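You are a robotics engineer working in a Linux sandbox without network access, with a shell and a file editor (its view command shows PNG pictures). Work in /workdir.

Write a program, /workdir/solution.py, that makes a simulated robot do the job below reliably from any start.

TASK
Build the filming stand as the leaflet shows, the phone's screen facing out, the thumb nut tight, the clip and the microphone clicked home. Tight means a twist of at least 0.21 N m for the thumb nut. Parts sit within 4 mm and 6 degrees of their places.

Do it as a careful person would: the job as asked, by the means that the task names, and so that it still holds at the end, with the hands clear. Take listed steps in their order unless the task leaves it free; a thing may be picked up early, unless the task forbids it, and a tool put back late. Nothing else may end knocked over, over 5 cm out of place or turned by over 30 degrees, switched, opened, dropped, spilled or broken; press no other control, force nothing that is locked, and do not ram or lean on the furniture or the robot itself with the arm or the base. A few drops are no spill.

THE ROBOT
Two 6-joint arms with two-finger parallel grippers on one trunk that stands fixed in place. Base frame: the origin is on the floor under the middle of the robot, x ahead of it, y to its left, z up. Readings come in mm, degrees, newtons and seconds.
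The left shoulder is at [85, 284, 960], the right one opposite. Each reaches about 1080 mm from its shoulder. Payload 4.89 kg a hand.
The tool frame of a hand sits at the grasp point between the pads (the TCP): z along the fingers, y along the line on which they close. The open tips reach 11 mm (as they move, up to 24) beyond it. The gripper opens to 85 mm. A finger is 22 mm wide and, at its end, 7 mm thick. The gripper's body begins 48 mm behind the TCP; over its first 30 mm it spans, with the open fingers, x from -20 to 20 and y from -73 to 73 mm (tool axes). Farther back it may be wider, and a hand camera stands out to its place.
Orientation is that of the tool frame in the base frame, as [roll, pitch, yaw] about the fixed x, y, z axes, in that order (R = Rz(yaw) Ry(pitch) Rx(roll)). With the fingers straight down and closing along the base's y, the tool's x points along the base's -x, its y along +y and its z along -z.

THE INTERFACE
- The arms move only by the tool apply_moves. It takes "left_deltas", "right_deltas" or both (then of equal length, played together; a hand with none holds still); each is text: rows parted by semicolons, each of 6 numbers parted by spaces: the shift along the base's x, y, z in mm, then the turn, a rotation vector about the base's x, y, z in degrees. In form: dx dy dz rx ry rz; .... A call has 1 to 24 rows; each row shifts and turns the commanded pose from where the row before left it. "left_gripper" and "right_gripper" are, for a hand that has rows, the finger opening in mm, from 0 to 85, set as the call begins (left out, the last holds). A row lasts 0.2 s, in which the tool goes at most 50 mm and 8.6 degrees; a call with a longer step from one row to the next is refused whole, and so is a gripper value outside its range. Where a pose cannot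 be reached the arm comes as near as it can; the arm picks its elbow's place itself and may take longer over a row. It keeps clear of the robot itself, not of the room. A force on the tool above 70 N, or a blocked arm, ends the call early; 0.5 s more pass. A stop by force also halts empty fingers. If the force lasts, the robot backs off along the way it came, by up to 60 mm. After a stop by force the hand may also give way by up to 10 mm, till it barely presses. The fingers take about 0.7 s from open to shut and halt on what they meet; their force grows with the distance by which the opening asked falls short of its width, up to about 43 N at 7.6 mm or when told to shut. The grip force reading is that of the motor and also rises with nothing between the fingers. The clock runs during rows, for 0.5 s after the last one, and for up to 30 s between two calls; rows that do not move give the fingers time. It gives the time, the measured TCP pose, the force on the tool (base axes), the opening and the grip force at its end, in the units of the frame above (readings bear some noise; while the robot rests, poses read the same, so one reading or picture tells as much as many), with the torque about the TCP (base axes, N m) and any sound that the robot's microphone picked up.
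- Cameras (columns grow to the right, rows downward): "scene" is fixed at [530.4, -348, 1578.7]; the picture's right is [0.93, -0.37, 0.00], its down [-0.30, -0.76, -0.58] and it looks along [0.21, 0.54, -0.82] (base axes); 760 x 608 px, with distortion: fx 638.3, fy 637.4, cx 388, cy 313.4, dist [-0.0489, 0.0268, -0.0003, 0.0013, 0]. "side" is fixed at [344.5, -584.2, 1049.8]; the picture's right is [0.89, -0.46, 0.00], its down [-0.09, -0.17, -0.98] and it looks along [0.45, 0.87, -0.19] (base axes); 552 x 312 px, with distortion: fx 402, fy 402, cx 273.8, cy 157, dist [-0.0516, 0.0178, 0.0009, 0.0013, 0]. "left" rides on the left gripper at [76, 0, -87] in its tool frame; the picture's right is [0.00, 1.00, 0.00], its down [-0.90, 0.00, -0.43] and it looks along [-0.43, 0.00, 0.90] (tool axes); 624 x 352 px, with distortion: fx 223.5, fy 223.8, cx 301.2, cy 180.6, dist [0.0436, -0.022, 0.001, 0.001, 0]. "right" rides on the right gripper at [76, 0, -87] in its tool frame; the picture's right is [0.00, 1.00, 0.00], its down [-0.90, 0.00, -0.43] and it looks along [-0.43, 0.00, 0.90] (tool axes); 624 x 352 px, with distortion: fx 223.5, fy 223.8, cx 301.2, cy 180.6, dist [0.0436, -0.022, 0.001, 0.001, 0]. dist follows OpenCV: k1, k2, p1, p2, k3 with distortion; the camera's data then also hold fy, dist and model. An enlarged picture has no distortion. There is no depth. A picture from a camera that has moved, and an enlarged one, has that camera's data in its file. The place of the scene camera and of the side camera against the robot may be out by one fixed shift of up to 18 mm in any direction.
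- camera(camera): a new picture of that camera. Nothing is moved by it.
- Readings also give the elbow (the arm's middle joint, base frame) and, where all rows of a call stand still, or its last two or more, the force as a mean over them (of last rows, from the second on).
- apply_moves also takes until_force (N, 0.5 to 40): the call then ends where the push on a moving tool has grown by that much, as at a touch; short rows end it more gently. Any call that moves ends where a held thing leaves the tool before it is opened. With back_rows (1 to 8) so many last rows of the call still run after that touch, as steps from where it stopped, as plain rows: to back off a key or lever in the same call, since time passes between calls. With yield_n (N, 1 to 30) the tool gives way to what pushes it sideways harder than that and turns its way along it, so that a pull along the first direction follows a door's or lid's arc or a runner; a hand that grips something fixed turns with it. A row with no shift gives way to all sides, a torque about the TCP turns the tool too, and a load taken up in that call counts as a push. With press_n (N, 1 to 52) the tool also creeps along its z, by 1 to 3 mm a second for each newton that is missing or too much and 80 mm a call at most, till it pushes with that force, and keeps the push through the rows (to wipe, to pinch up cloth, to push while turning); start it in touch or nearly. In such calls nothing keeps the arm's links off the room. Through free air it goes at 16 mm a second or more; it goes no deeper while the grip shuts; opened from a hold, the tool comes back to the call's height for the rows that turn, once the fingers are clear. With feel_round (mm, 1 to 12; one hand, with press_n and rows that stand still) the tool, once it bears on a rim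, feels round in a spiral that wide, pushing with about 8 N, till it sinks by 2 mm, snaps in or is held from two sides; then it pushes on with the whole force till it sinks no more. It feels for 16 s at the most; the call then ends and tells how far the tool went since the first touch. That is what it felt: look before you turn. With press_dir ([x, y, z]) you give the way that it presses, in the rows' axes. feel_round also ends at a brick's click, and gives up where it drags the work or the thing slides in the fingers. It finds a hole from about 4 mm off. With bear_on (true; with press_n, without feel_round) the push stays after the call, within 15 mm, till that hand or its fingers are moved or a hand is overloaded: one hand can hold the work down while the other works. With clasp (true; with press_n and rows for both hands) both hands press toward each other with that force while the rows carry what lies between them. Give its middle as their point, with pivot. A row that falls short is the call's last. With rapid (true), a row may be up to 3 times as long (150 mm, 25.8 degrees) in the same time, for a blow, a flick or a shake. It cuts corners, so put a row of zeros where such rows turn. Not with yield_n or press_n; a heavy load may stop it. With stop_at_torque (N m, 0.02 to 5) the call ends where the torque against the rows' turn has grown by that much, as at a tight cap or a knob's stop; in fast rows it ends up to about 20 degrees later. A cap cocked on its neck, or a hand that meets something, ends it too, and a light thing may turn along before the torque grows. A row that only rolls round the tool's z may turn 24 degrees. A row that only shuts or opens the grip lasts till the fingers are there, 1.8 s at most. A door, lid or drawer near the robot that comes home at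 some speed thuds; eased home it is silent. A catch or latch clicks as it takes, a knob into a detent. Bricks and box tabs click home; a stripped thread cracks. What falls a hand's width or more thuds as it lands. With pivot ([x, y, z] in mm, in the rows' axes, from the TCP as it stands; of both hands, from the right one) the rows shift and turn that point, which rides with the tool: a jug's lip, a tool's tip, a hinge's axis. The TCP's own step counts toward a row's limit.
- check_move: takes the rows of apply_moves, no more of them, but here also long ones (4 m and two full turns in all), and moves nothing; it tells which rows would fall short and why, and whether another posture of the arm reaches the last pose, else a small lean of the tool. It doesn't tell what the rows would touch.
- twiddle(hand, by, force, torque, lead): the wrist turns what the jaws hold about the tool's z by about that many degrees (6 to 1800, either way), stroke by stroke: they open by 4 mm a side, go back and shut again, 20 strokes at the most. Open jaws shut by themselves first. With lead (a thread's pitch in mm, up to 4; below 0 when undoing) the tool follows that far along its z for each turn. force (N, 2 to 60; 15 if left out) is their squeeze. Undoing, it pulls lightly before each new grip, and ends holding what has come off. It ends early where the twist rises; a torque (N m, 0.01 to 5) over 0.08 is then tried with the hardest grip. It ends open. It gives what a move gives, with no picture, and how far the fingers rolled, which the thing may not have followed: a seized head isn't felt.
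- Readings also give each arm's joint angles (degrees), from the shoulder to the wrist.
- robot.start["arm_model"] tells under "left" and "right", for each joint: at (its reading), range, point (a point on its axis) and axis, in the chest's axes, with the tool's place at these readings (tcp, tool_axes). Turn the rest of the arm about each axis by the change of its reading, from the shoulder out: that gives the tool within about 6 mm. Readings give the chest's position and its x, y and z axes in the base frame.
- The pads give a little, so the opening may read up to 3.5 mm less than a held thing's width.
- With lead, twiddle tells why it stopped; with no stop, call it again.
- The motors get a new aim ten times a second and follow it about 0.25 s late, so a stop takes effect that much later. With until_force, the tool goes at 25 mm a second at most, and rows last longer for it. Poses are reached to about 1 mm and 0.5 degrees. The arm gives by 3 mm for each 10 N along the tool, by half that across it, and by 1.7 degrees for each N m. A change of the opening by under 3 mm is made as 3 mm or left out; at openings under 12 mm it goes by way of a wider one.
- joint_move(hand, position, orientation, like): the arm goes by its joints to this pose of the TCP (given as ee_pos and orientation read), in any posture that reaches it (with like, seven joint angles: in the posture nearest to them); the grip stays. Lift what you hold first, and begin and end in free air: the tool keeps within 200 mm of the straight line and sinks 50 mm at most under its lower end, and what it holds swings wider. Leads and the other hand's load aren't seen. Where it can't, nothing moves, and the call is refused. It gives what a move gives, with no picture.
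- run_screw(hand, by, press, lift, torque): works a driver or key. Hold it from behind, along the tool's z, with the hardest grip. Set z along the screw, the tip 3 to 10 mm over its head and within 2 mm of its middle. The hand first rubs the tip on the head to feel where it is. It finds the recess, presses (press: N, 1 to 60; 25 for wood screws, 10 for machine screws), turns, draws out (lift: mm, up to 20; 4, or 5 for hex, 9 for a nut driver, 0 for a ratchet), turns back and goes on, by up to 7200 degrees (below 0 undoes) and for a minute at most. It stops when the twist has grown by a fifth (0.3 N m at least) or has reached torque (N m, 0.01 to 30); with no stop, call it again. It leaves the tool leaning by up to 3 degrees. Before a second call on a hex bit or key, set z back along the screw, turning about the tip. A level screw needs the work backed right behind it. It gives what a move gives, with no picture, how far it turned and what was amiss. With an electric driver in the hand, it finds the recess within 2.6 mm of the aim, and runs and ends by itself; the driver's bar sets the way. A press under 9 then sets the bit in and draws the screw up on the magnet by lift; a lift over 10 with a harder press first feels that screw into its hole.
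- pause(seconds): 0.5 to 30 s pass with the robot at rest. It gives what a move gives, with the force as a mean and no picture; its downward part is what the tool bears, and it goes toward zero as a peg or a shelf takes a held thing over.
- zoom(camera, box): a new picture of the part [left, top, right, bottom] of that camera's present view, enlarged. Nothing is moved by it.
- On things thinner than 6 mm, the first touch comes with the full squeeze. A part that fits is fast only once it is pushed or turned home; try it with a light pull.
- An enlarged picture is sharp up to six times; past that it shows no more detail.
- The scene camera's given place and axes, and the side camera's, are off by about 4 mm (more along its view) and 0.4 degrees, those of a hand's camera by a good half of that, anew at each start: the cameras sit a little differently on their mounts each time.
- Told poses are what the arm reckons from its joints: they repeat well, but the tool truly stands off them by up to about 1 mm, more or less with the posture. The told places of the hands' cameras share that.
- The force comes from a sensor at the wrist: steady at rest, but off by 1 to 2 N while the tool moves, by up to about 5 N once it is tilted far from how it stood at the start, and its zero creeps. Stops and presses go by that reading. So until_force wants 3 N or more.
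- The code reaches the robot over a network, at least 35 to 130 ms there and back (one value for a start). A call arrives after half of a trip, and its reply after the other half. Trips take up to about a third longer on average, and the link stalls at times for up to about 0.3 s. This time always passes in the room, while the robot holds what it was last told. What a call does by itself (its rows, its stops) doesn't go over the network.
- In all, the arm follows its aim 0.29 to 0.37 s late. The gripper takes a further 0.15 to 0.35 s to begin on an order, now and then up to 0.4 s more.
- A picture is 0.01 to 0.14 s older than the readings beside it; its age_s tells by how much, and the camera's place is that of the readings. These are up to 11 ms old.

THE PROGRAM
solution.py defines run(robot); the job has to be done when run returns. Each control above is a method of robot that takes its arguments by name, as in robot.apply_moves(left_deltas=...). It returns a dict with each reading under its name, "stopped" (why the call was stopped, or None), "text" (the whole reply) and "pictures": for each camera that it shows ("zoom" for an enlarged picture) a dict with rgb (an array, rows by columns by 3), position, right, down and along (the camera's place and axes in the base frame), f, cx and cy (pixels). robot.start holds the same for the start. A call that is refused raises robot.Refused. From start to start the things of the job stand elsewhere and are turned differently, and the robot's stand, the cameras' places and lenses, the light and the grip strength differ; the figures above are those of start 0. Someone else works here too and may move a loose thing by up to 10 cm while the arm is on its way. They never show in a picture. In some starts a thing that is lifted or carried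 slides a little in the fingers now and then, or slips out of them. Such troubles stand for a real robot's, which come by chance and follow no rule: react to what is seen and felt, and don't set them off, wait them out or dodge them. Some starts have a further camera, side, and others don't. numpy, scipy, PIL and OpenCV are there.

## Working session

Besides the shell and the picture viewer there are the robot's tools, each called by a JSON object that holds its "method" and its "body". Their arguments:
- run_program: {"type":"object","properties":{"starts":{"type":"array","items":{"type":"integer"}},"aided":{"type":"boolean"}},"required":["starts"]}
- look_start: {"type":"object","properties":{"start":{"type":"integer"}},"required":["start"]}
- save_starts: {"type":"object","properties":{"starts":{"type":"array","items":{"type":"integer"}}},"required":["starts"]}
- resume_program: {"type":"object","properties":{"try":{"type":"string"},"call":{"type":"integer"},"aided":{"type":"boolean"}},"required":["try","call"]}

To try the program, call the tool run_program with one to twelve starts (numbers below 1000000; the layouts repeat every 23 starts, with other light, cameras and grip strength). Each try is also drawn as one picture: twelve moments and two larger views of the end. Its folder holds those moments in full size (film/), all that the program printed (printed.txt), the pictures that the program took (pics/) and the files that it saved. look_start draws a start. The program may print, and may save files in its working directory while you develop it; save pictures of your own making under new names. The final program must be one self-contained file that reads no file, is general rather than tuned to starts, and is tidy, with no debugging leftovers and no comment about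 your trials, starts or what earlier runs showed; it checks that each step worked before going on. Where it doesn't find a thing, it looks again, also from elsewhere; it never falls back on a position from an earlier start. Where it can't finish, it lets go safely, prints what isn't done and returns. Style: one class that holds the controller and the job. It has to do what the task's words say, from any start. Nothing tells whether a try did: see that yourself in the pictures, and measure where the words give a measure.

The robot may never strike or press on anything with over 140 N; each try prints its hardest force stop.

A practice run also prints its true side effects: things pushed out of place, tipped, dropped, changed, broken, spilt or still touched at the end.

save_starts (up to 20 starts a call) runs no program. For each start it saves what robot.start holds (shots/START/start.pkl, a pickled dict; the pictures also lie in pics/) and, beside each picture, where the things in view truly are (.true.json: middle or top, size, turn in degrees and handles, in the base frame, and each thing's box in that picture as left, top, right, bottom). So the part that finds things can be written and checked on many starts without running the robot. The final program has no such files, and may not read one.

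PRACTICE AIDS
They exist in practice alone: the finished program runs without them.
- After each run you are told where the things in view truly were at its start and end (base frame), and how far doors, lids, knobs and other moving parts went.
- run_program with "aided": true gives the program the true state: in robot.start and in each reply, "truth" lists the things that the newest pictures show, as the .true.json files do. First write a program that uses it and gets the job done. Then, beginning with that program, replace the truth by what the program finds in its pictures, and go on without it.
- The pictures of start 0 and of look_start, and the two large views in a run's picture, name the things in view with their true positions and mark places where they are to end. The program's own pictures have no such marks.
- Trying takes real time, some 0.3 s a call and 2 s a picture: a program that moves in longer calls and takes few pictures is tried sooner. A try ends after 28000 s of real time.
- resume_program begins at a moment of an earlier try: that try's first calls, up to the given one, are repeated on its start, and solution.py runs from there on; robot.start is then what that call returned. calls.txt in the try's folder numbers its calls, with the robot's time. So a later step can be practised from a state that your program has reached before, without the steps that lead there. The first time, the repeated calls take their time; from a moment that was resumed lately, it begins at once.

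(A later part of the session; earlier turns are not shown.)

View /workdir/dev/v.png

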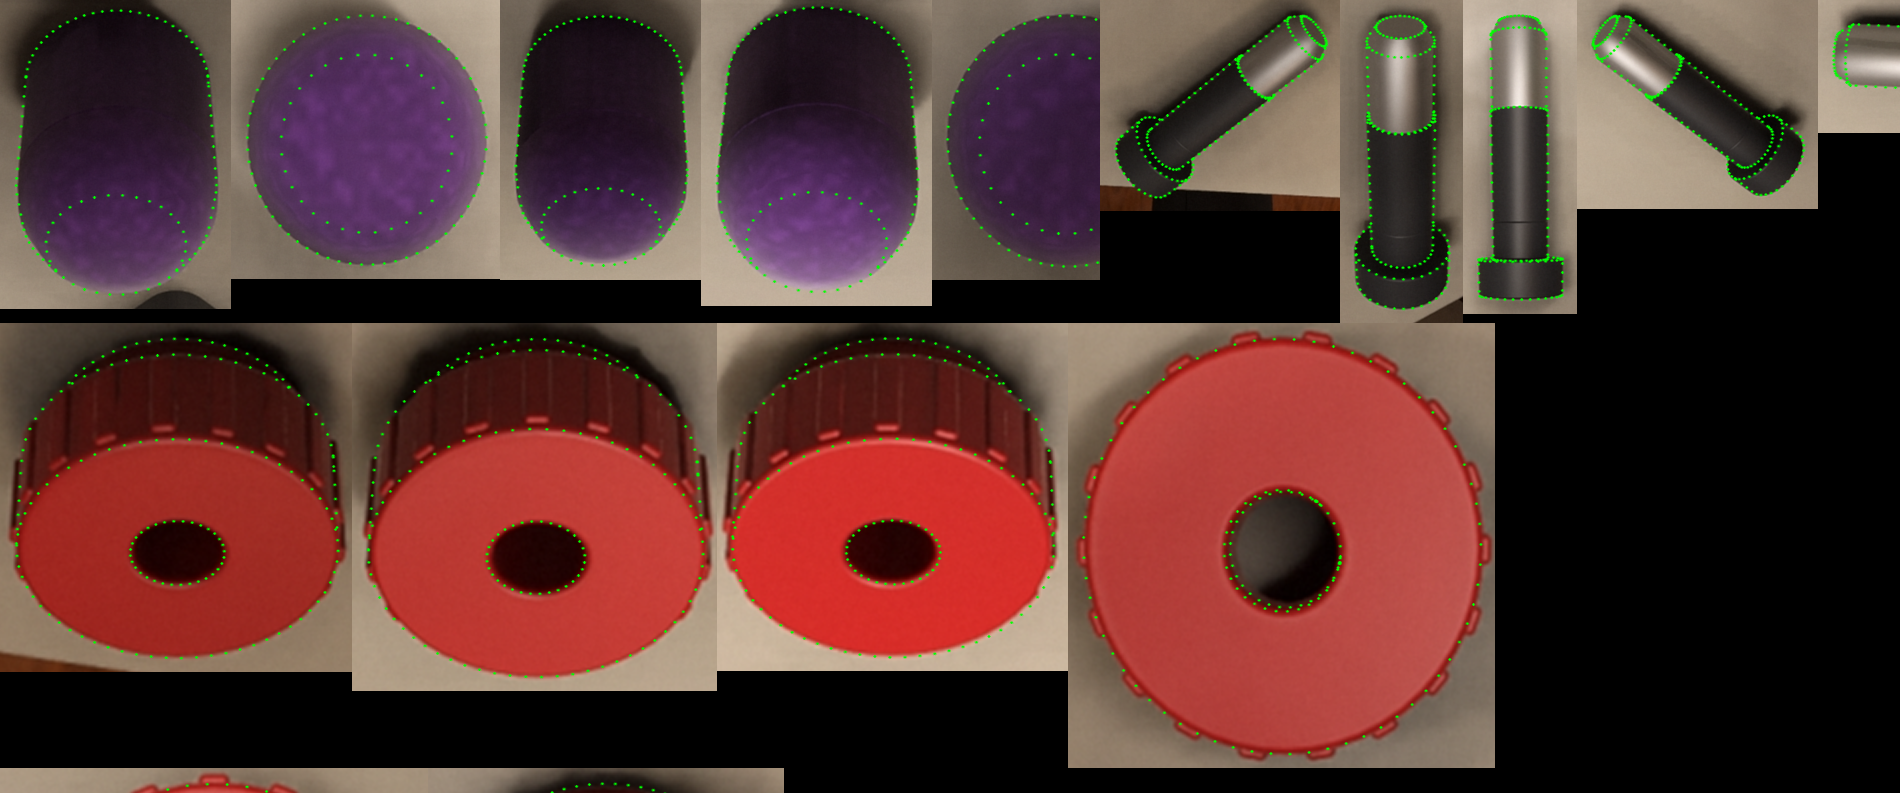

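```bash
cd /workdir; ls; ls src dev runs; wc -l src/*.py dev/*.py; cat src/a_head.py src/b_shape.py
```

```text
dev
pics
runs
shots
solution.py
src
start0
dev:
__pycache__
cal1.py
cal2.pkl
cal2.py
cal3.py
dims.py
ex0.py
leaf.png
leaf.py
leaf_a.png
leaf_b.png
lib0.py
m1.png
m2.png
mont.py
o_bank.png
o_bar.png
o_base.png
o_battery.png
o_clip.png
o_cradle.png
o_filter.png
o_foam.png
o_light.png
o_mic.png
o_nut.png
o_phone.png
o_pole.png
o_rest.png
par.py
show.py
tri1.py
u.py
v.png
v1.png
v_bank.png
v_bar.png
v_base.png
v_battery.png
v_clip.png
v_cradle.png
v_filter.png
v_foam.png
v_light.png
v_mic.png
v_nut.png
v_phone.png
v_pole.png
vis.py

runs:
002_start0
003_start0
004_start2

src:
a_head.py
b_shape.py
c_parts.py
d_fit.py
   67 src/a_head.py
  118 src/b_shape.py
   63 src/c_parts.py
  109 src/d_fit.py
   15 dev/cal1.py
   12 dev/cal2.py
   24 dev/cal3.py
   61 dev/dims.py
   42 dev/ex0.py
   25 dev/leaf.py
   90 dev/lib0.py
   12 dev/mont.py
   34 dev/par.py
    8 dev/show.py
   53 dev/tri1.py
   38 dev/u.py
   33 dev/vis.py
  804 total
"""Builds the filming stand of the leaflet with a two-armed robot.

Parts are found by fitting edge models to camera pictures. Every grasp and path is
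planned against a model of the room, and every step is measured before the next one.
Units are millimetres, degrees and newtons; poses are 4x4 matrices.
"""
from itertools import product
from types import SimpleNamespace

import cv2
import numpy as np
from scipy.spatial import ConvexHull
from scipy.spatial.transform import Rotation


# ---------------------------------------------------------------- rigid motions

def turn(axis, degrees):
    """Pose that turns about the x, y or z axis."""
    i, j = {'x': (1, 2), 'y': (2, 0), 'z': (0, 1)}[axis]
    c, s = np.cos(np.radians(degrees)), np.sin(np.radians(degrees))
    pose = np.eye(4)
    pose[i, i], pose[i, j], pose[j, i], pose[j, j] = c, -s, s, c
    return pose


def shift(x=0.0, y=0.0, z=0.0):
    pose = np.eye(4)
    pose[:3, 3] = x, y, z
    return pose


def frame(rotation, origin):
    pose = np.eye(4)
    pose[:3, :3], pose[:3, 3] = rotation, origin
    return pose


def inverse(pose):
    return frame(pose[:3, :3].T, -pose[:3, :3].T @ pose[:3, 3])


def place(pose, points):
    return np.asarray(points, float) @ pose[:3, :3].T + pose[:3, 3]


def from_twist(twist):
    """Pose from a shift and a rotation vector."""
    return frame(Rotation.from_rotvec(twist[3:], degrees=True).as_matrix(), twist[:3])


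def to_twist(pose):
    return np.r_[pose[:3, 3], Rotation.from_matrix(pose[:3, :3]).as_rotvec(degrees=True)]


def heading(pose):
    return np.degrees(np.arctan2(pose[1, 0], pose[0, 0]))


def lean(pose):
    """Angle between a pose's z axis and the vertical."""
    return np.degrees(np.arccos(np.clip(pose[2, 2], -1, 1)))


def unit(vectors):
    return vectors / (np.linalg.norm(vectors, axis=-1, keepdims=True) + 1e-12)


# ---------------------------------------------------------------- solid models

def outline(width, depth, z, radius=0.0, steps=4):
    """Corner points of a level rectangle with rounded corners."""
    angles = np.linspace(0, np.pi / 2, steps + 1)
    x = width / 2 - radius + radius * np.cos(angles)
    y = depth / 2 - radius + radius * np.sin(angles)
    return np.vstack([np.c_[a * x, b * y, 0 * x + z] for a, b in product((-1, 1), repeat=2)])


def block(width, depth, low, high, x=0.0, y=0.0, radius=0.0, chamfer=0.0):
    """Upright prism, optionally with rounded corners and a chamfered top."""
    rings = [outline(width, depth, z, radius) for z in (low, high - chamfer)]
    rings.append(outline(width - 2 * chamfer, depth - 2 * chamfer, high, max(radius - chamfer, 0)))
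    return np.vstack(rings) + [x, y, 0]


def pillow(width, depth, low, high, radius, y=0.0):
    """Box with all its edges rounded."""
    rings = []
    for angle in np.linspace(0, np.pi / 2, 5):
        inset, rise = radius * (1 - np.cos(angle)), radius * (1 - np.sin(angle))
        rings += [outline(width - 2 * inset, depth - 2 * inset, z, radius - inset)
                  for z in (low + rise, high - rise)]
    return np.vstack(rings) + [0, y, 0]


def lathe(*profile, x=0.0):
    """Solid of revolution through (diameter, height) pairs."""
    return np.vstack([outline(d, d, z, d / 2, steps=8) for d, z in profile]) + [x, 0, 0]


def convex(points):
    """Face planes and edges (two ends, two face normals) of the hull of some points."""
    hull = ConvexHull(np.unique(np.round(points, 6), axis=0))
    edges = []
    for face, neighbours in enumerate(hull.neighbors):
        for corner, other in enumerate(neighbours):
            normals = hull.equations[[face, other], :3]
            if other > face and normals[0] @ normals[1] < 0.9999:
                edges.append([*hull.points[np.delete(hull.simplices[face], corner)], *normals])
    return SimpleNamespace(planes=np.unique(np.round(hull.equations, 4), axis=0),
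                           edges=np.array(edges), corners=hull.points[hull.vertices])


def depth_inside(solid, points):
    return -(points @ solid.planes[:, :3].T + solid.planes[:, 3]).max(1)


def contains(bodies, points):
    inside = np.zeros(len(points), bool)
    for solid, hole in bodies:
        inside |= (depth_inside(solid, points) > 0) & (hole is None or depth_inside(hole, points) < 0)
    return inside


def edge_samples(solid, spacing):
    """Rows of (point, tangent, one normal, the other normal, length) along all edges."""
    rows = []
    for start, end, one, other in solid.edges:
        length = np.linalg.norm(end - start)
        count = int(np.ceil(length / spacing))
        rows += [[*start + (end - start) * (i + 0.5) / count, *(end - start) / length,
                  *one, *other, length / count] for i in range(count)]
    return np.array(rows)


def model(*pieces, spacing=2.0):
    """Edge model of a union of convex pieces; a pair of pieces is a solid and its hole."""
    bodies = [(convex(p[0]), convex(p[1])) if isinstance(p, tuple) else (convex(p), None)
              for p in pieces]
    rows = np.vstack([edge_samples(s, spacing) for body in bodies for s in body if s is not None])
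    point, tangent, one, other = (rows[:, i:i + 3] for i in (0, 3, 6, 9))
    sharp = (one * other).sum(1) < np.cos(np.radians(24))
    # An edge is real unless the material around it is solid, empty or one flat face.
    middle, across = unit(one + other), unit(one - other)
    ring = np.array([contains(bodies, point + 0.2 * (np.cos(a) * middle + np.sin(a) * across))
                     for a in np.radians(np.arange(3, 360, 15))])
    filled = ring.sum(0)
    real = (filled > 0) & (filled < len(ring)) & (~sharp | (2 * filled != len(ring)))
    corners = np.vstack([solid.corners for solid, _ in bodies])
    return SimpleNamespace(
        bodies=bodies, point=point[real], tangent=tangent[real], one=one[real], other=other[real],
        sharp=sharp[real], weight=rows[real, 12] / spacing, corners=corners,
        middle=(corners.min(0) + corners.max(0)) / 2, templates={},
        boxes=np.array([[s.corners.min(0), s.corners.max(0)] for s, _ in bodies]))


def crossing(solid, points, rays, grow):
    """Distances along the rays at which they enter and leave a convex solid."""
    gap = points @ solid.planes[:, :3].T + solid.planes[:, 3] - grow
    rate = rays @ solid.planes[:, :3].T + 1e-9
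    distance = -gap / rate
    return (np.where(rate < 0, distance, 0).max(1).clip(0), np.where(rate > 0, distance, 1e9).min(1))


def hidden(shape, points, eye, grow=-0.05):
    """Which points the shape hides from the eye, all given in the shape's frame."""
    rays = unit(eye - points)
    blocked = np.zeros(len(points), bool)
    for solid, hole in shape.bodies:
        enter, leave = crossing(solid, points, rays, grow)
        through = leave > enter
        if hole is not None:
            first, last = crossing(hole, points, rays, 0.02)
            through &= (enter < first) | (leave > last)
        blocked |= through
    return blocked


def visible(shape, eye):
    """Indices of the edge samples that show from the eye, given in the shape's frame."""
    rays = eye - shape.point
    rim = (rays * shape.one).sum(1) * (rays * shape.other).sum(1) < 0
    index = np.flatnonzero(shape.sharp | rim)
    return index[~hidden(shape, shape.point[index], eye)]
```

```bash
cd /workdir; cat src/c_parts.py src/d_fit.py
```

```text
# ---------------------------------------------------------------- the parts
# Each part stands on z = 0 the way it is mounted, its length along x and its front toward -y.

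def wall(x, y, z, bevel=None):
    """Box between pairs of limits; bevel = (axis, end, width, height) cuts a lead-in at its top."""
    corners = np.array(list(product(x, y, z)), float)
    if bevel is None:
        return corners
    axis, end, width, height = bevel
    limits = (x, y)[axis]
    cut = (corners[:, axis] == limits[end]) & (corners[:, 2] == z[1])
    lower, inner = corners[cut] - [0, 0, height], corners[cut].copy()
    inner[:, axis] += width * np.sign(limits[1 - end] - limits[end])
    return np.vstack([corners[~cut], lower, inner])


def both_ends(*pieces):
    return [piece * [side, 1, 1] for piece in pieces for side in (1, -1)]


SHAPES = {
    'base': model(
        block(160, 125, 0, 13.8, radius=18),
        (block(99.3, 29.4, 13.8, 31.4, y=-36, radius=3), block(94.1, 24.1, 13.8, 31.4, y=-36)),
        block(21.7, 14.7, 13.8, 68.9, y=30, chamfer=1.3), spacing=3),
    'bank': model(pillow(92, 22, 0, 60, 3)),
    'pole': model(
        block(40, 32, 0, 60.5, radius=4), block(32.4, 24.4, 60.5, 119.4, radius=3),
        block(24, 11.9, 119.4, 131.2, chamfer=1.0), lathe((8, 131.2), (8, 142), (6, 144))),
    'bar': model(
        (block(266, 29.7, 0, 11.8, y=24.65, radius=9), block(24.8, 12.3, 0, 11.8, y=24.6)),
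        np.vstack([block(32, 21, 0, 11.8, y=-29, radius=8), block(32, 2, 0, 11.8, y=8.8)]),
        block(20, 9, 11.8, 28, y=-23.4, chamfer=1.0),
        block(19.5, 10, 11.8, 28, x=114.2, y=24.5, chamfer=1.0),
        lathe((6, 11.8), (6, 31), (3.5, 34), x=-114.2) + [0, 24.5, 0], spacing=2.5),
    'nut': model((lathe((31.4, 5), (31.4, 17)), lathe((9, 5), (9, 17))), lathe((24, 0), (24, 5)), spacing=1.5),
    'cradle': model(
        block(40.2, 28, 0, 17.5, radius=4), block(156, 16.8, 17.5, 23.4), block(31.5, 7.5, 17.5, 94.8, y=9.5),
        block(17, 7, 94.8, 108.5, y=9.5, chamfer=1),
        *both_ends(wall((74.6, 78), (-8.4, 8.4), (23.4, 47.6), (0, 0, 2, 3)),
                   wall((64.7, 74.6), (-8.4, -4.7), (23.4, 47.6), (1, 1, 2, 3)),
                   wall((64.7, 74.6), (4.7, 8.4), (23.4, 47.6), (1, 0, 2, 3)))),
    'phone': model(pillow(147, 8, 0, 71, 3)),
    'clip': model(
        (block(28, 16, 0, 15.7, y=5.5, radius=3), block(18.9, 8.4, 0, 15.7, y=5.5)),
        pillow(28, 11, 0, 11, 1.2, y=-8), spacing=1.5),
    'light': model(
        block(50, 28, 0, 18, y=-8.7, radius=4), block(76, 55, 18, 21.1),
        np.vstack([block(71.7, 18.4, 21.1, 67.6, y=-8.6), block(66, 12.6, 67.6, 73.6, y=-8.6)]),
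        (block(46.2, 27, 21.1, 43.7, y=14.1), block(39.2, 21.2, 21.1, 43.7, y=14.1)),
        *both_ends(wall((32.9, 38), (-27.5, -17.8), (21.1, 58), (0, 0, 3.3, 6)),
                   wall((26.85, 32.9), (-27.5, -22.5), (21.1, 58), (1, 1, 3.3, 6)))),
    'battery': model(pillow(38, 20, 0, 56, 2)),
    'filter': model(pillow(64, 3, 0, 62, 1)),
    'mic': model(
        lathe((28, 0), (28, 12)), lathe((18, 12), (18, 60)), lathe((17, 60), (17, 79), (11, 84))),
    'foam': model(lathe((36, 0), (36, 30), (33, 38), (24, 44.5), (10, 47))),
    'rest': model(
        wall((-60, 60), (-35, 35), (0, 6)), wall((-60, 60), (-35, -25), (6, 22)),
        wall((-60, 60), (-15, 17), (6, 22)), wall((-60, 60), (22, 35), (6, 22)), spacing=3),
}


# ---------------------------------------------------------------- fitting models to pictures

def make_view(picture, camera):
    """A picture with the pose of its camera, prepared for finding edges."""
    tone = cv2.GaussianBlur(picture['rgb'].astype(np.float32), (0, 0), 0.8)
    return SimpleNamespace(rgb=picture['rgb'], tone=tone, camera=camera, f=picture['f'],
                           blockers=[], maps={},
                           centre=np.array([picture['cx'], picture['cy']]),
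                           size=np.array(picture['rgb'].shape[1::-1]))


def project(view, points):
    """Pixels and depths of points given in the robot's frame."""
    local = place(inverse(view.camera), points)
    depth = np.maximum(local[..., 2], 1.0)
    return view.centre + view.f * local[..., :2] / depth[..., None], depth


def edge_candidates(shape, pose, view, reach):
    """The picture's edges within reach (mm) of each visible sample of the model's edges."""
    eye = view.camera[:3, 3]
    index = visible(shape, place(inverse(pose), eye))
    points = place(pose, shape.point[index])
    pixels, depth = project(view, points)
    keep = ((pixels > 3) & (pixels < view.size - 4)).all(1)
    for other, where in view.blockers:
        back = inverse(where)
        keep[keep] = ~hidden(other, place(back, points[keep]), place(back, eye), -0.3)
    along = project(view, points + shape.tangent[index] @ pose[:3, :3].T)[0] - pixels
    keep &= np.linalg.norm(along, axis=1) > 0.25 * view.f / depth
    if keep.sum() < 5:
        return None
    index, pixels, along, scale = index[keep], pixels[keep], unit(along[keep]), view.f / depth[keep]
    normal = along[:, ::-1] * [1, -1]
    half = int(np.clip(reach * np.median(scale), 3, 45)) + 2
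    steps = np.arange(-half, half + 1)
    profile = 0
    for aside in (-2, 0, 2):
        grid = ((pixels + aside * along)[:, None] + steps[:, None] * normal[:, None]).astype(np.float32)
        profile += cv2.remap(view.tone, grid[..., 0], grid[..., 1], cv2.INTER_CUBIC,
                             borderMode=cv2.BORDER_REPLICATE) / 3
    slope = np.sqrt(((profile[:, 2:] - profile[:, :-2]) ** 2).mean(2)) / 2
    before, here, after = slope[:, :-2], slope[:, 1:-1], slope[:, 2:]
    contrast = here / (profile[:, 2:-2].mean(2) + 25)
    peaks = np.where((here > before) & (here >= after), contrast, 0)
    offset = steps[2:-2] + 0.5 * (before - after) / np.minimum(before - 2 * here + after, -1e-9)
    best = np.argsort(-peaks, axis=1)[:, :6]
    peaks, offset = np.take_along_axis(peaks, best, 1), np.take_along_axis(offset, best, 1)
    floor = 0.008 + 2.0 * np.percentile(contrast, 25)
    strength = peaks ** 3 / (peaks ** 3 + floor ** 3) * (peaks / peaks[:, :1].clip(1e-6)) ** 0.3
    return SimpleNamespace(view=view, index=index, normal=normal, scale=scale, strength=strength,
                           found=(pixels * normal).sum(1)[:, None] + offset.clip(-half, half))


def edge_pull(shape, pose, match, blur):
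    """Per sample: gap to its edge (mm), its weight and the way (camera frame) that closes it."""
    view = match.view
    local = place(inverse(view.camera) @ pose, shape.point[match.index])
    flat = local[:, :2] / local[:, 2:]
    gaps = (match.found - ((view.centre + view.f * flat) * match.normal).sum(1)[:, None])
    gaps /= match.scale[:, None]
    blur = np.maximum(blur, 0.7 / match.scale[:, None])
    likely = match.strength * np.exp(-0.5 * (gaps / blur) ** 2)
    total = likely.sum(1)
    way = np.c_[match.normal, -(match.normal * flat).sum(1)]
    return SimpleNamespace(gap=(likely * gaps).sum(1) / (total + 1e-9), local=local, way=way,
                           weight=shape.weight[match.index] * total / (total + 0.25),
                           support=likely.max(1), length=shape.weight[match.index])


def fit(shape, views, pose, spread, reach=2.5, pivot=None, mount_spread=None):
    """Refines a pose until the model's edges lie on those in the views.

    spread: how far the given pose may be off, as shifts along and turns about the axes of
    the frame pivot (by default the robot's axes at the part's middle). With mount_spread
    one common error of the views' camera is fitted too.
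    """
    pivot = shift(*place(pose, shape.middle)) if pivot is None else pivot
    told = [view.camera for view in views]
    prior = np.r_[spread, np.full(6, 1e-4) if mount_spread is None else mount_spread] ** -2.0
    state, fitted, support, normal = np.zeros(12), pose, 0.0, np.diag(prior)
    for span in (reach, min(reach, 1.2)):
        matches = [m for m in (edge_candidates(shape, fitted, v, span + 0.5) for v in views) if m]
        if not matches:
            break
        for blur in np.geomspace(span / 2, 0.2, 9):
            normal, pull, supports, lengths = np.diag(prior), -prior * state, [], []
            for match in matches:
                edge = edge_pull(shape, fitted, match, blur)
                to_pivot = inverse(pivot) @ match.view.camera
                way = edge.way @ to_pivot[:3, :3].T
                slope = np.c_[way, np.radians(np.cross(place(to_pivot, edge.local) - state[:3], way)),
                              -edge.way, -np.radians(np.cross(edge.local, edge.way))]
                weight = edge.weight * min(1, 40 / edge.length.sum()) / 0.15 ** 2
                normal += slope.T @ (slope * weight[:, None])
                pull += slope.T @ (weight * edge.gap)
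                supports.append(edge.support)
                lengths.append(edge.length)
            state += np.linalg.solve(normal, pull)
            fitted = pivot @ from_twist(state[:6]) @ inverse(pivot) @ pose
            support = np.average(np.concatenate(supports), weights=np.concatenate(lengths))
            for view, camera in zip(views, told):
                view.camera = camera @ from_twist(state[6:])
    for view, camera in zip(views, told):
        view.camera = camera
    return SimpleNamespace(pose=fitted, support=support, change=state[:6], mount=from_twist(state[6:]),
                           doubt=np.sqrt(np.diag(np.linalg.inv(normal)))[:6])
```

```bash
cd /workdir; cat dev/lib0.py dev/vis.py dev/u.py dev/show.py dev/mont.py; cat solution.py
```

```text
import numpy as np, time, pickle
from scipy.spatial.transform import Rotation as Rot
def rx(a): return Rot.from_euler('x',a,degrees=True).as_matrix()
def ry(a): return Rot.from_euler('y',a,degrees=True).as_matrix()
def rz(a): return Rot.from_euler('z',a,degrees=True).as_matrix()
def frame(R=None,p=(0,0,0)):
    T=np.eye(4)
    if R is not None: T[:3,:3]=R
    T[:3,3]=p; return T
def inv(T): return frame(T[:3,:3].T,-T[:3,:3].T@T[:3,3])
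DOWN=np.diag([-1.,1,-1])
M=np.diag([1.,-1,1,1])
R0=np.array([[-1.,0,0],[0,0,1],[0,1,0]])
def wrap(a): return (a+180)%360-180
def ik(h,T):
    if h=='left': T=M@T@M
    R=T[:3,:3]; w=T[:3,3]-242*R[:,2]-[60,-420,960]
    r=np.hypot(w[0],w[1])
    if r<140: return None
    q1=np.degrees(np.arctan2(w[1],w[0])-np.arcsin(134/r))
    A=rz(-q1)@R; z=A[:,2]
    q5=np.degrees(np.arccos(np.clip(z[1],-1,1)))
    phi=np.degrees(np.arctan2(-z[0],-z[2]))
    B=(ry(phi)@rx(-q5)@R0).T@A
    q6=np.degrees(np.arctan2(B[1,0],B[0,0]))
    v=rz(-q1)@w-100*ry(phi)[:,0]
    c=(v[0]**2+v[2]**2-425**2-392**2)/(2*425*392)
    if abs(c)>1: return None
    q3=np.arccos(c); q2=np.degrees(np.arctan2(v[0],v[2])-np.arctan2(392*np.sin(q3),425+392*np.cos(q3))); q3=np.degrees(q3)
    q=np.array([q1,q2,q3,q2+q3-phi,q5,q6])
    lo=np.array([-168,-93,10,-64,15,-172]);hi=np.array([168,110,160,271,165,172])
    return q if (q>lo).all() and (q<hi).all() else None
def ori(h,q):
    R=rz(q[0])@ry(q[1]+q[2]-q[3])@rx(-q[4])@R0@rz(q[5])
    return M[:3,:3]@R@M[:3,:3] if h=='left' else R
SHORT={'filming stand base':'base','power bank':'bank','stand pole':'pole','cross bar':'bar','phone cradle':'cradle','phone':'phone','video light':'light','light battery':'battery','warm filter':'filter','foam windscreen':'foam','thumb nut':'nut','phone clip':'clip','microphone':'mic','slotted wooden rest':'rest'}
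class Ex:
    def __init__(s,robot):
        s.robot=robot; s.r=robot.start; s.truth={}; s.upd(s.r); s.cmd={h:s.pose(h) for h in('left','right')}; s.log=[]
    def upd(s,r):
        if 'time' in r: s.r=r
        for t in r.get('truth',[]): s.truth[SHORT.get(t['name'],t['name'])]=t
        return r
    def pose(s,h): return frame(Rot.from_euler('xyz',s.r[h+'_orientation'],degrees=True).as_matrix(),s.r[h+'_ee_pos'])
    def rows(s,h,Ts,**kw):
        out=[];c=s.cmd[h]
        for T in Ts:
            out.append(np.r_[T[:3,3]-c[:3,3],Rot.from_matrix(T[:3,:3]@c[:3,:3].T).as_rotvec(degrees=True)]);c=T
        for i in range(0,len(out),24):
            r=s.upd(s.robot.apply_moves(**{h+'_deltas':';'.join(' '.join('%.3f'%v for v in o) for o in out[i:i+24])},**kw))
            if r['stopped']:
                print('STOPPED',r['stopped']); s.cmd[h]=s.pose(h); return r
        s.cmd[h]=c; return r
    def go(s,h,T,step=40,**kw):
        a=s.cmd[h];qa=ik(h,a);qb=ik(h,T)
        n=int(max(np.linalg.norm(T[:3,3]-a[:3,3])/step,1))+1
        while True:
            Ts=[frame(ori(h,qa+(qb-qa)*t),a[:3,3]+(T[:3,3]-a[:3,3])*t) for t in np.linspace(0,1,n+1)]
            if max(Rot.from_matrix(x[:3,:3]@y[:3,:3].T).magnitude() for x,y in zip(Ts,Ts[1:]))<np.radians(8): break
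            n+=1
        return s.rows(h,Ts[1:],**kw)
    def via(s,h,T,z=1000,**kw):
        a=s.cmd[h].copy(); a[2,3]=max(a[2,3],z); b=T.copy(); b[2,3]=max(b[2,3],z)
        if ik(h,a) is not None and a[2,3]>s.cmd[h][2,3]+1: s.go(h,a)
        if ik(h,b) is not None: s.go(h,b)
        return s.go(h,T,**kw)
    def grip(s,h,w,n=6): return s.rows(h,[s.cmd[h]]*n,**{h+'_gripper':w})
    def settle(s): return s.upd(s.robot.pause(seconds=0.5))
    def cam(s,c): return s.upd(s.robot.camera(camera=c))['pictures'][c]
    def camT(s,h):
        p=s.robot.start['pictures'][h]
        T0=frame(Rot.from_euler('xyz',s.robot.start[h+'_orientation'],degrees=True).as_matrix(),s.robot.start[h+'_ee_pos'])
        return s.pose(h)@inv(T0)@frame(np.c_[p['right'],p['down'],p['along']],p['position'])
    def shot(s,c,pts,tag,margin=1.1):
        p=s.robot.start['pictures'][c];H,W=p['rgb'].shape[:2]
        C=s.camT(c) if c in s.cmd else frame(np.c_[p['right'],p['down'],p['along']],p['position'])
        q=(np.array(pts)-C[:3,3])@C[:3,:3]; x=q[:,:2]/q[:,2:]; r2=(x*x).sum(1,keepdims=True)
        uv=x*(1+p['dist'][0]*r2+p['dist'][1]*r2*r2)*p['f']+[p['cx'],p['cy']]
        lo,hi=uv.min(0),uv.max(0);m=(lo+hi)/2;k=min(max(((hi-lo)*margin/[W,H]).max(),1/6),1)
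        half=np.array([W,H])*k/2;m=np.clip(m,half,[W,H]-half)
        r=s.upd(s.robot.zoom(camera=c,box=[float(round(v,1)) for v in np.r_[m-half,m+half].clip(0,[W,H,W,H])]))
        z=dict(r['pictures']['zoom']);z['tag']=tag;z['cam']=c;z['read']={k:v for k,v in s.r.items() if k not in('pictures','truth','text','arm_model')};z['truth']=dict(s.truth)
        s.log.append(z);return z
    def dump(s): pickle.dump(s.log,open('log.pkl','wb'))
    def tpose(s,n):
        t=s.truth[n];return frame(rz(t['yaw']),[*t['centre'][:2],t['foot_top_z'][0]])
    def box(s,n):
        t=s.truth[n];sz=np.array(t['size'])
        if t['tilt']>45: sz=np.array([90,90,28])
        return np.array([t['centre']+rz(t['yaw'])@(sz/2*[a,b,c]) for a in(-1,1) for b in(-1,1) for c in(-1,1)])
import sys; sys.path.insert(0,'/workdir/dev')
import glob, pickle, numpy as np, cv2
from u import save, truth, SHORT
from mont import mont
np.set_printoptions(precision=2,suppress=True,linewidth=170)
for _f in sorted(glob.glob('/workdir/src/[a-y]_*.py')):
    exec(compile(open(_f).read(),_f,'exec'))
def told(z): return frame(np.c_[z['right'],z['down'],z['along']],z['position'])
def toolof(z,h=None):
    h=h or z['cam'];r=z['read']
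    return frame(Rotation.from_euler('xyz',r[h+'_orientation'],degrees=True).as_matrix(),r[h+'_ee_pos'])
def tpose(t): return shift(*t['centre'][:2],t['foot_top_z'][0])@turn('z',t['yaw'])
def draw(view,shape,pose,up=2,im=None,col=(0,255,0),gain=1.0,crop=False):
    if im is None: im=cv2.resize((255*(view.rgb/255.)**gain).astype(np.uint8),None,fx=up,fy=up,interpolation=cv2.INTER_CUBIC)
    i=visible(shape,place(inverse(pose),view.camera[:3,3]))
    P=place(pose,shape.point[i]);eye=view.camera[:3,3];keep=np.ones(len(P),bool)
    for o,w in view.blockers: keep&=~hidden(o,place(inverse(w),P),place(inverse(w),eye),-0.3)
    uv=(project(view,P[keep])[0]+0.5)*up-0.5
    for u in uv.clip(-1e4,1e4): cv2.circle(im,tuple((u*16).astype(int)),12,col,-1,cv2.LINE_AA,4)
    if crop and len(uv):
        a=(uv.min(0)-15).clip(0).astype(int);b=(uv.max(0)+15).astype(int);im=im[a[1]:b[1],a[0]:b[0]]
    return im
def pack(ims,W=1900):
    rows=[[]];w=0
    for i in ims:
        if w+i.shape[1]>W and rows[-1]: rows.append([]);w=0
        rows[-1].append(i);w+=i.shape[1]
    H=sum(max(i.shape[0] for i in r) for r in rows);o=np.zeros((H,max(sum(i.shape[1] for i in r) for r in rows),3),np.uint8);y=0
    for r in rows:
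        x=0
        for i in r: o[y:y+i.shape[0],x:x+i.shape[1]]=i;x+=i.shape[1]
        y+=max(i.shape[0] for i in r)
    return o
import json, numpy as np, cv2, pickle, glob, os
from PIL import Image
def load(p):
    p=p.replace('.png','').replace('.json','')
    d=json.load(open(p+'.json')); d['rgb']=np.array(Image.open(p+'.png').convert('RGB'))
    for k in('position','right','down','along'): d[k]=np.array(d[k],float)
    return d
def proj(c,P):
    P=np.asarray(P,float); q=P-c['position']
    z=q@c['along']; x=q@c['right']/z; y=q@c['down']/z
    if c.get('dist') is not None:
        k1,k2,p1,p2,k3=c['dist']; r2=x*x+y*y; s=1+k1*r2+k2*r2*r2+k3*r2**3
        x,y=x*s+2*p1*x*y+p2*(r2+2*x*x), y*s+p1*(r2+2*y*y)+2*p2*x*y
    return np.stack([c['f']*x+c['cx'], c.get('fy',c['f'])*y+c['cy']],-1)
def ray(c,uv):
    uv=np.asarray(uv,float)
    x=(uv[...,0]-c['cx'])/c['f']; y=(uv[...,1]-c['cy'])/c.get('fy',c['f'])
    if c.get('dist') is not None:
        k1,k2,p1,p2,k3=c['dist']; x0,y0=x,y
        for _ in range(10):
            r2=x*x+y*y; s=1+k1*r2+k2*r2*r2+k3*r2**3
            x,y=(x0-2*p1*x*y-p2*(r2+2*x*x))/s,(y0-p1*(r2+2*y*y)-2*p2*x*y)/s
    return x[...,None]*c['right']+y[...,None]*c['down']+c['along']
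def atz(c,uv,z):
    d=ray(c,uv); t=(z-c['position'][2])/d[...,2]
    return c['position']+d*t[...,None]
def tri(cs,uvs):
    A=np.zeros((3,3));b=np.zeros(3)
    for c,uv in zip(cs,uvs):
        d=ray(c,uv); d=d/np.linalg.norm(d); M=np.eye(3)-np.outer(d,d); A+=M; b+=M@c['position']
    return np.linalg.solve(A,b)
def save(p,a): Image.fromarray(np.clip(a,0,255).astype(np.uint8)).save(p)
SHORT={'filming stand base':'base','power bank':'bank','stand pole':'pole','cross bar':'bar','phone cradle':'cradle','phone':'phone','video light':'light','light battery':'battery','warm filter':'filter','foam windscreen':'foam','thumb nut':'nut','phone clip':'clip','microphone':'mic','slotted wooden rest':'rest'}
def truth(s):
    th={}
    for f in glob.glob(f'/workdir/shots/{s}/pics/*.true.json'):
        for t in json.load(open(f))['things']: th[SHORT.get(t['name'],t['name'])]=t
    return th
import sys; sys.path.insert(0,'/workdir/dev')
from u import *; from mont import mont
L=pickle.load(open(sys.argv[1]+'/log.pkl','rb'))
cols=int(sys.argv[2]);sc=float(sys.argv[3]);ims=[]
ids=[int(a) for a in sys.argv[4:]] or range(len(L))
for i in ids:
    z=L[i]; im=z['rgb'].copy(); cv2.putText(im,'%d %s'%(i,z['tag']),(3,14),0,0.5,(255,255,0),1); ims.append(im)
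save('/workdir/dev/v.png',mont(ims,cols,sc))
import sys; sys.path.insert(0,'dev')
from u import *
def mont(ims,cols,scale=1.0):
    ims=[cv2.resize(i,None,fx=scale,fy=scale,interpolation=cv2.INTER_AREA) if scale!=1 else i for i in ims]
    h=max(i.shape[0] for i in ims);w=max(i.shape[1] for i in ims)
    rows=(len(ims)+cols-1)//cols
    o=np.zeros((rows*h,cols*w,3),np.uint8)
    for k,i in enumerate(ims): o[k//cols*h:k//cols*h+i.shape[0],k%cols*w:k%cols*w+i.shape[1]]=i
    return o
if __name__=='__main__':
    out=sys.argv[1];cols=int(sys.argv[2]);sc=float(sys.argv[3])
    save(out,mont([np.array(Image.open(p).convert('RGB')) for p in sys.argv[4:]],cols,sc))
import sys; sys.path.insert(0,'/workdir/dev')
from lib0 import *
def run(robot):
    e=Ex(robot); h='right'
    e.go(h,frame(DOWN@rz(-40),[550,-550,1080]))
    e.cam(h); e.cam('scene')
    for n in ['base','bar','light','pole','clip','foam','mic','battery','cradle','phone','filter','nut','bank']:
        t=e.truth[n];c=np.array(t['centre'])
        D={'base':260,'bar':280,'pole':290,'cradle':260,'phone':250}.get(n,210)
        views=[]
        for az,el in[(0,40),(60,45),(90,40),(135,45),(180,40),(225,45),(270,40),(315,45),(0,0),(90,0),(180,0),(270,0)]:
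            R=rz(t['yaw']+az)@ry(-(el-25.5) if el else 10)@DOWN
            d=rz(t['yaw']+az)@ry(-el)@[0,0,-1]
            T=frame(R,c-d*D-R@[76,0,-87])
            ptop=np.array(e.truth['pole']['centre'][:2])
            zmin=925 if np.linalg.norm(T[:2,3]-ptop)<150 else 880
            while T[2,3]<zmin: T[:3,3]-=d*5
            q=ik(h,T)
            if q is not None and np.hypot(*(T[:2,3]-[60,-420]))>280: views.append((q[5],az,el,T))
        views.sort(key=lambda v:v[0],reverse=ik(h,e.cmd[h])[5]>0)
        for _,az,el,T in views:
            e.via(h,T,z=935); e.settle()
            e.shot(h,e.box(n),(n,az,el))
    e.dump()
```

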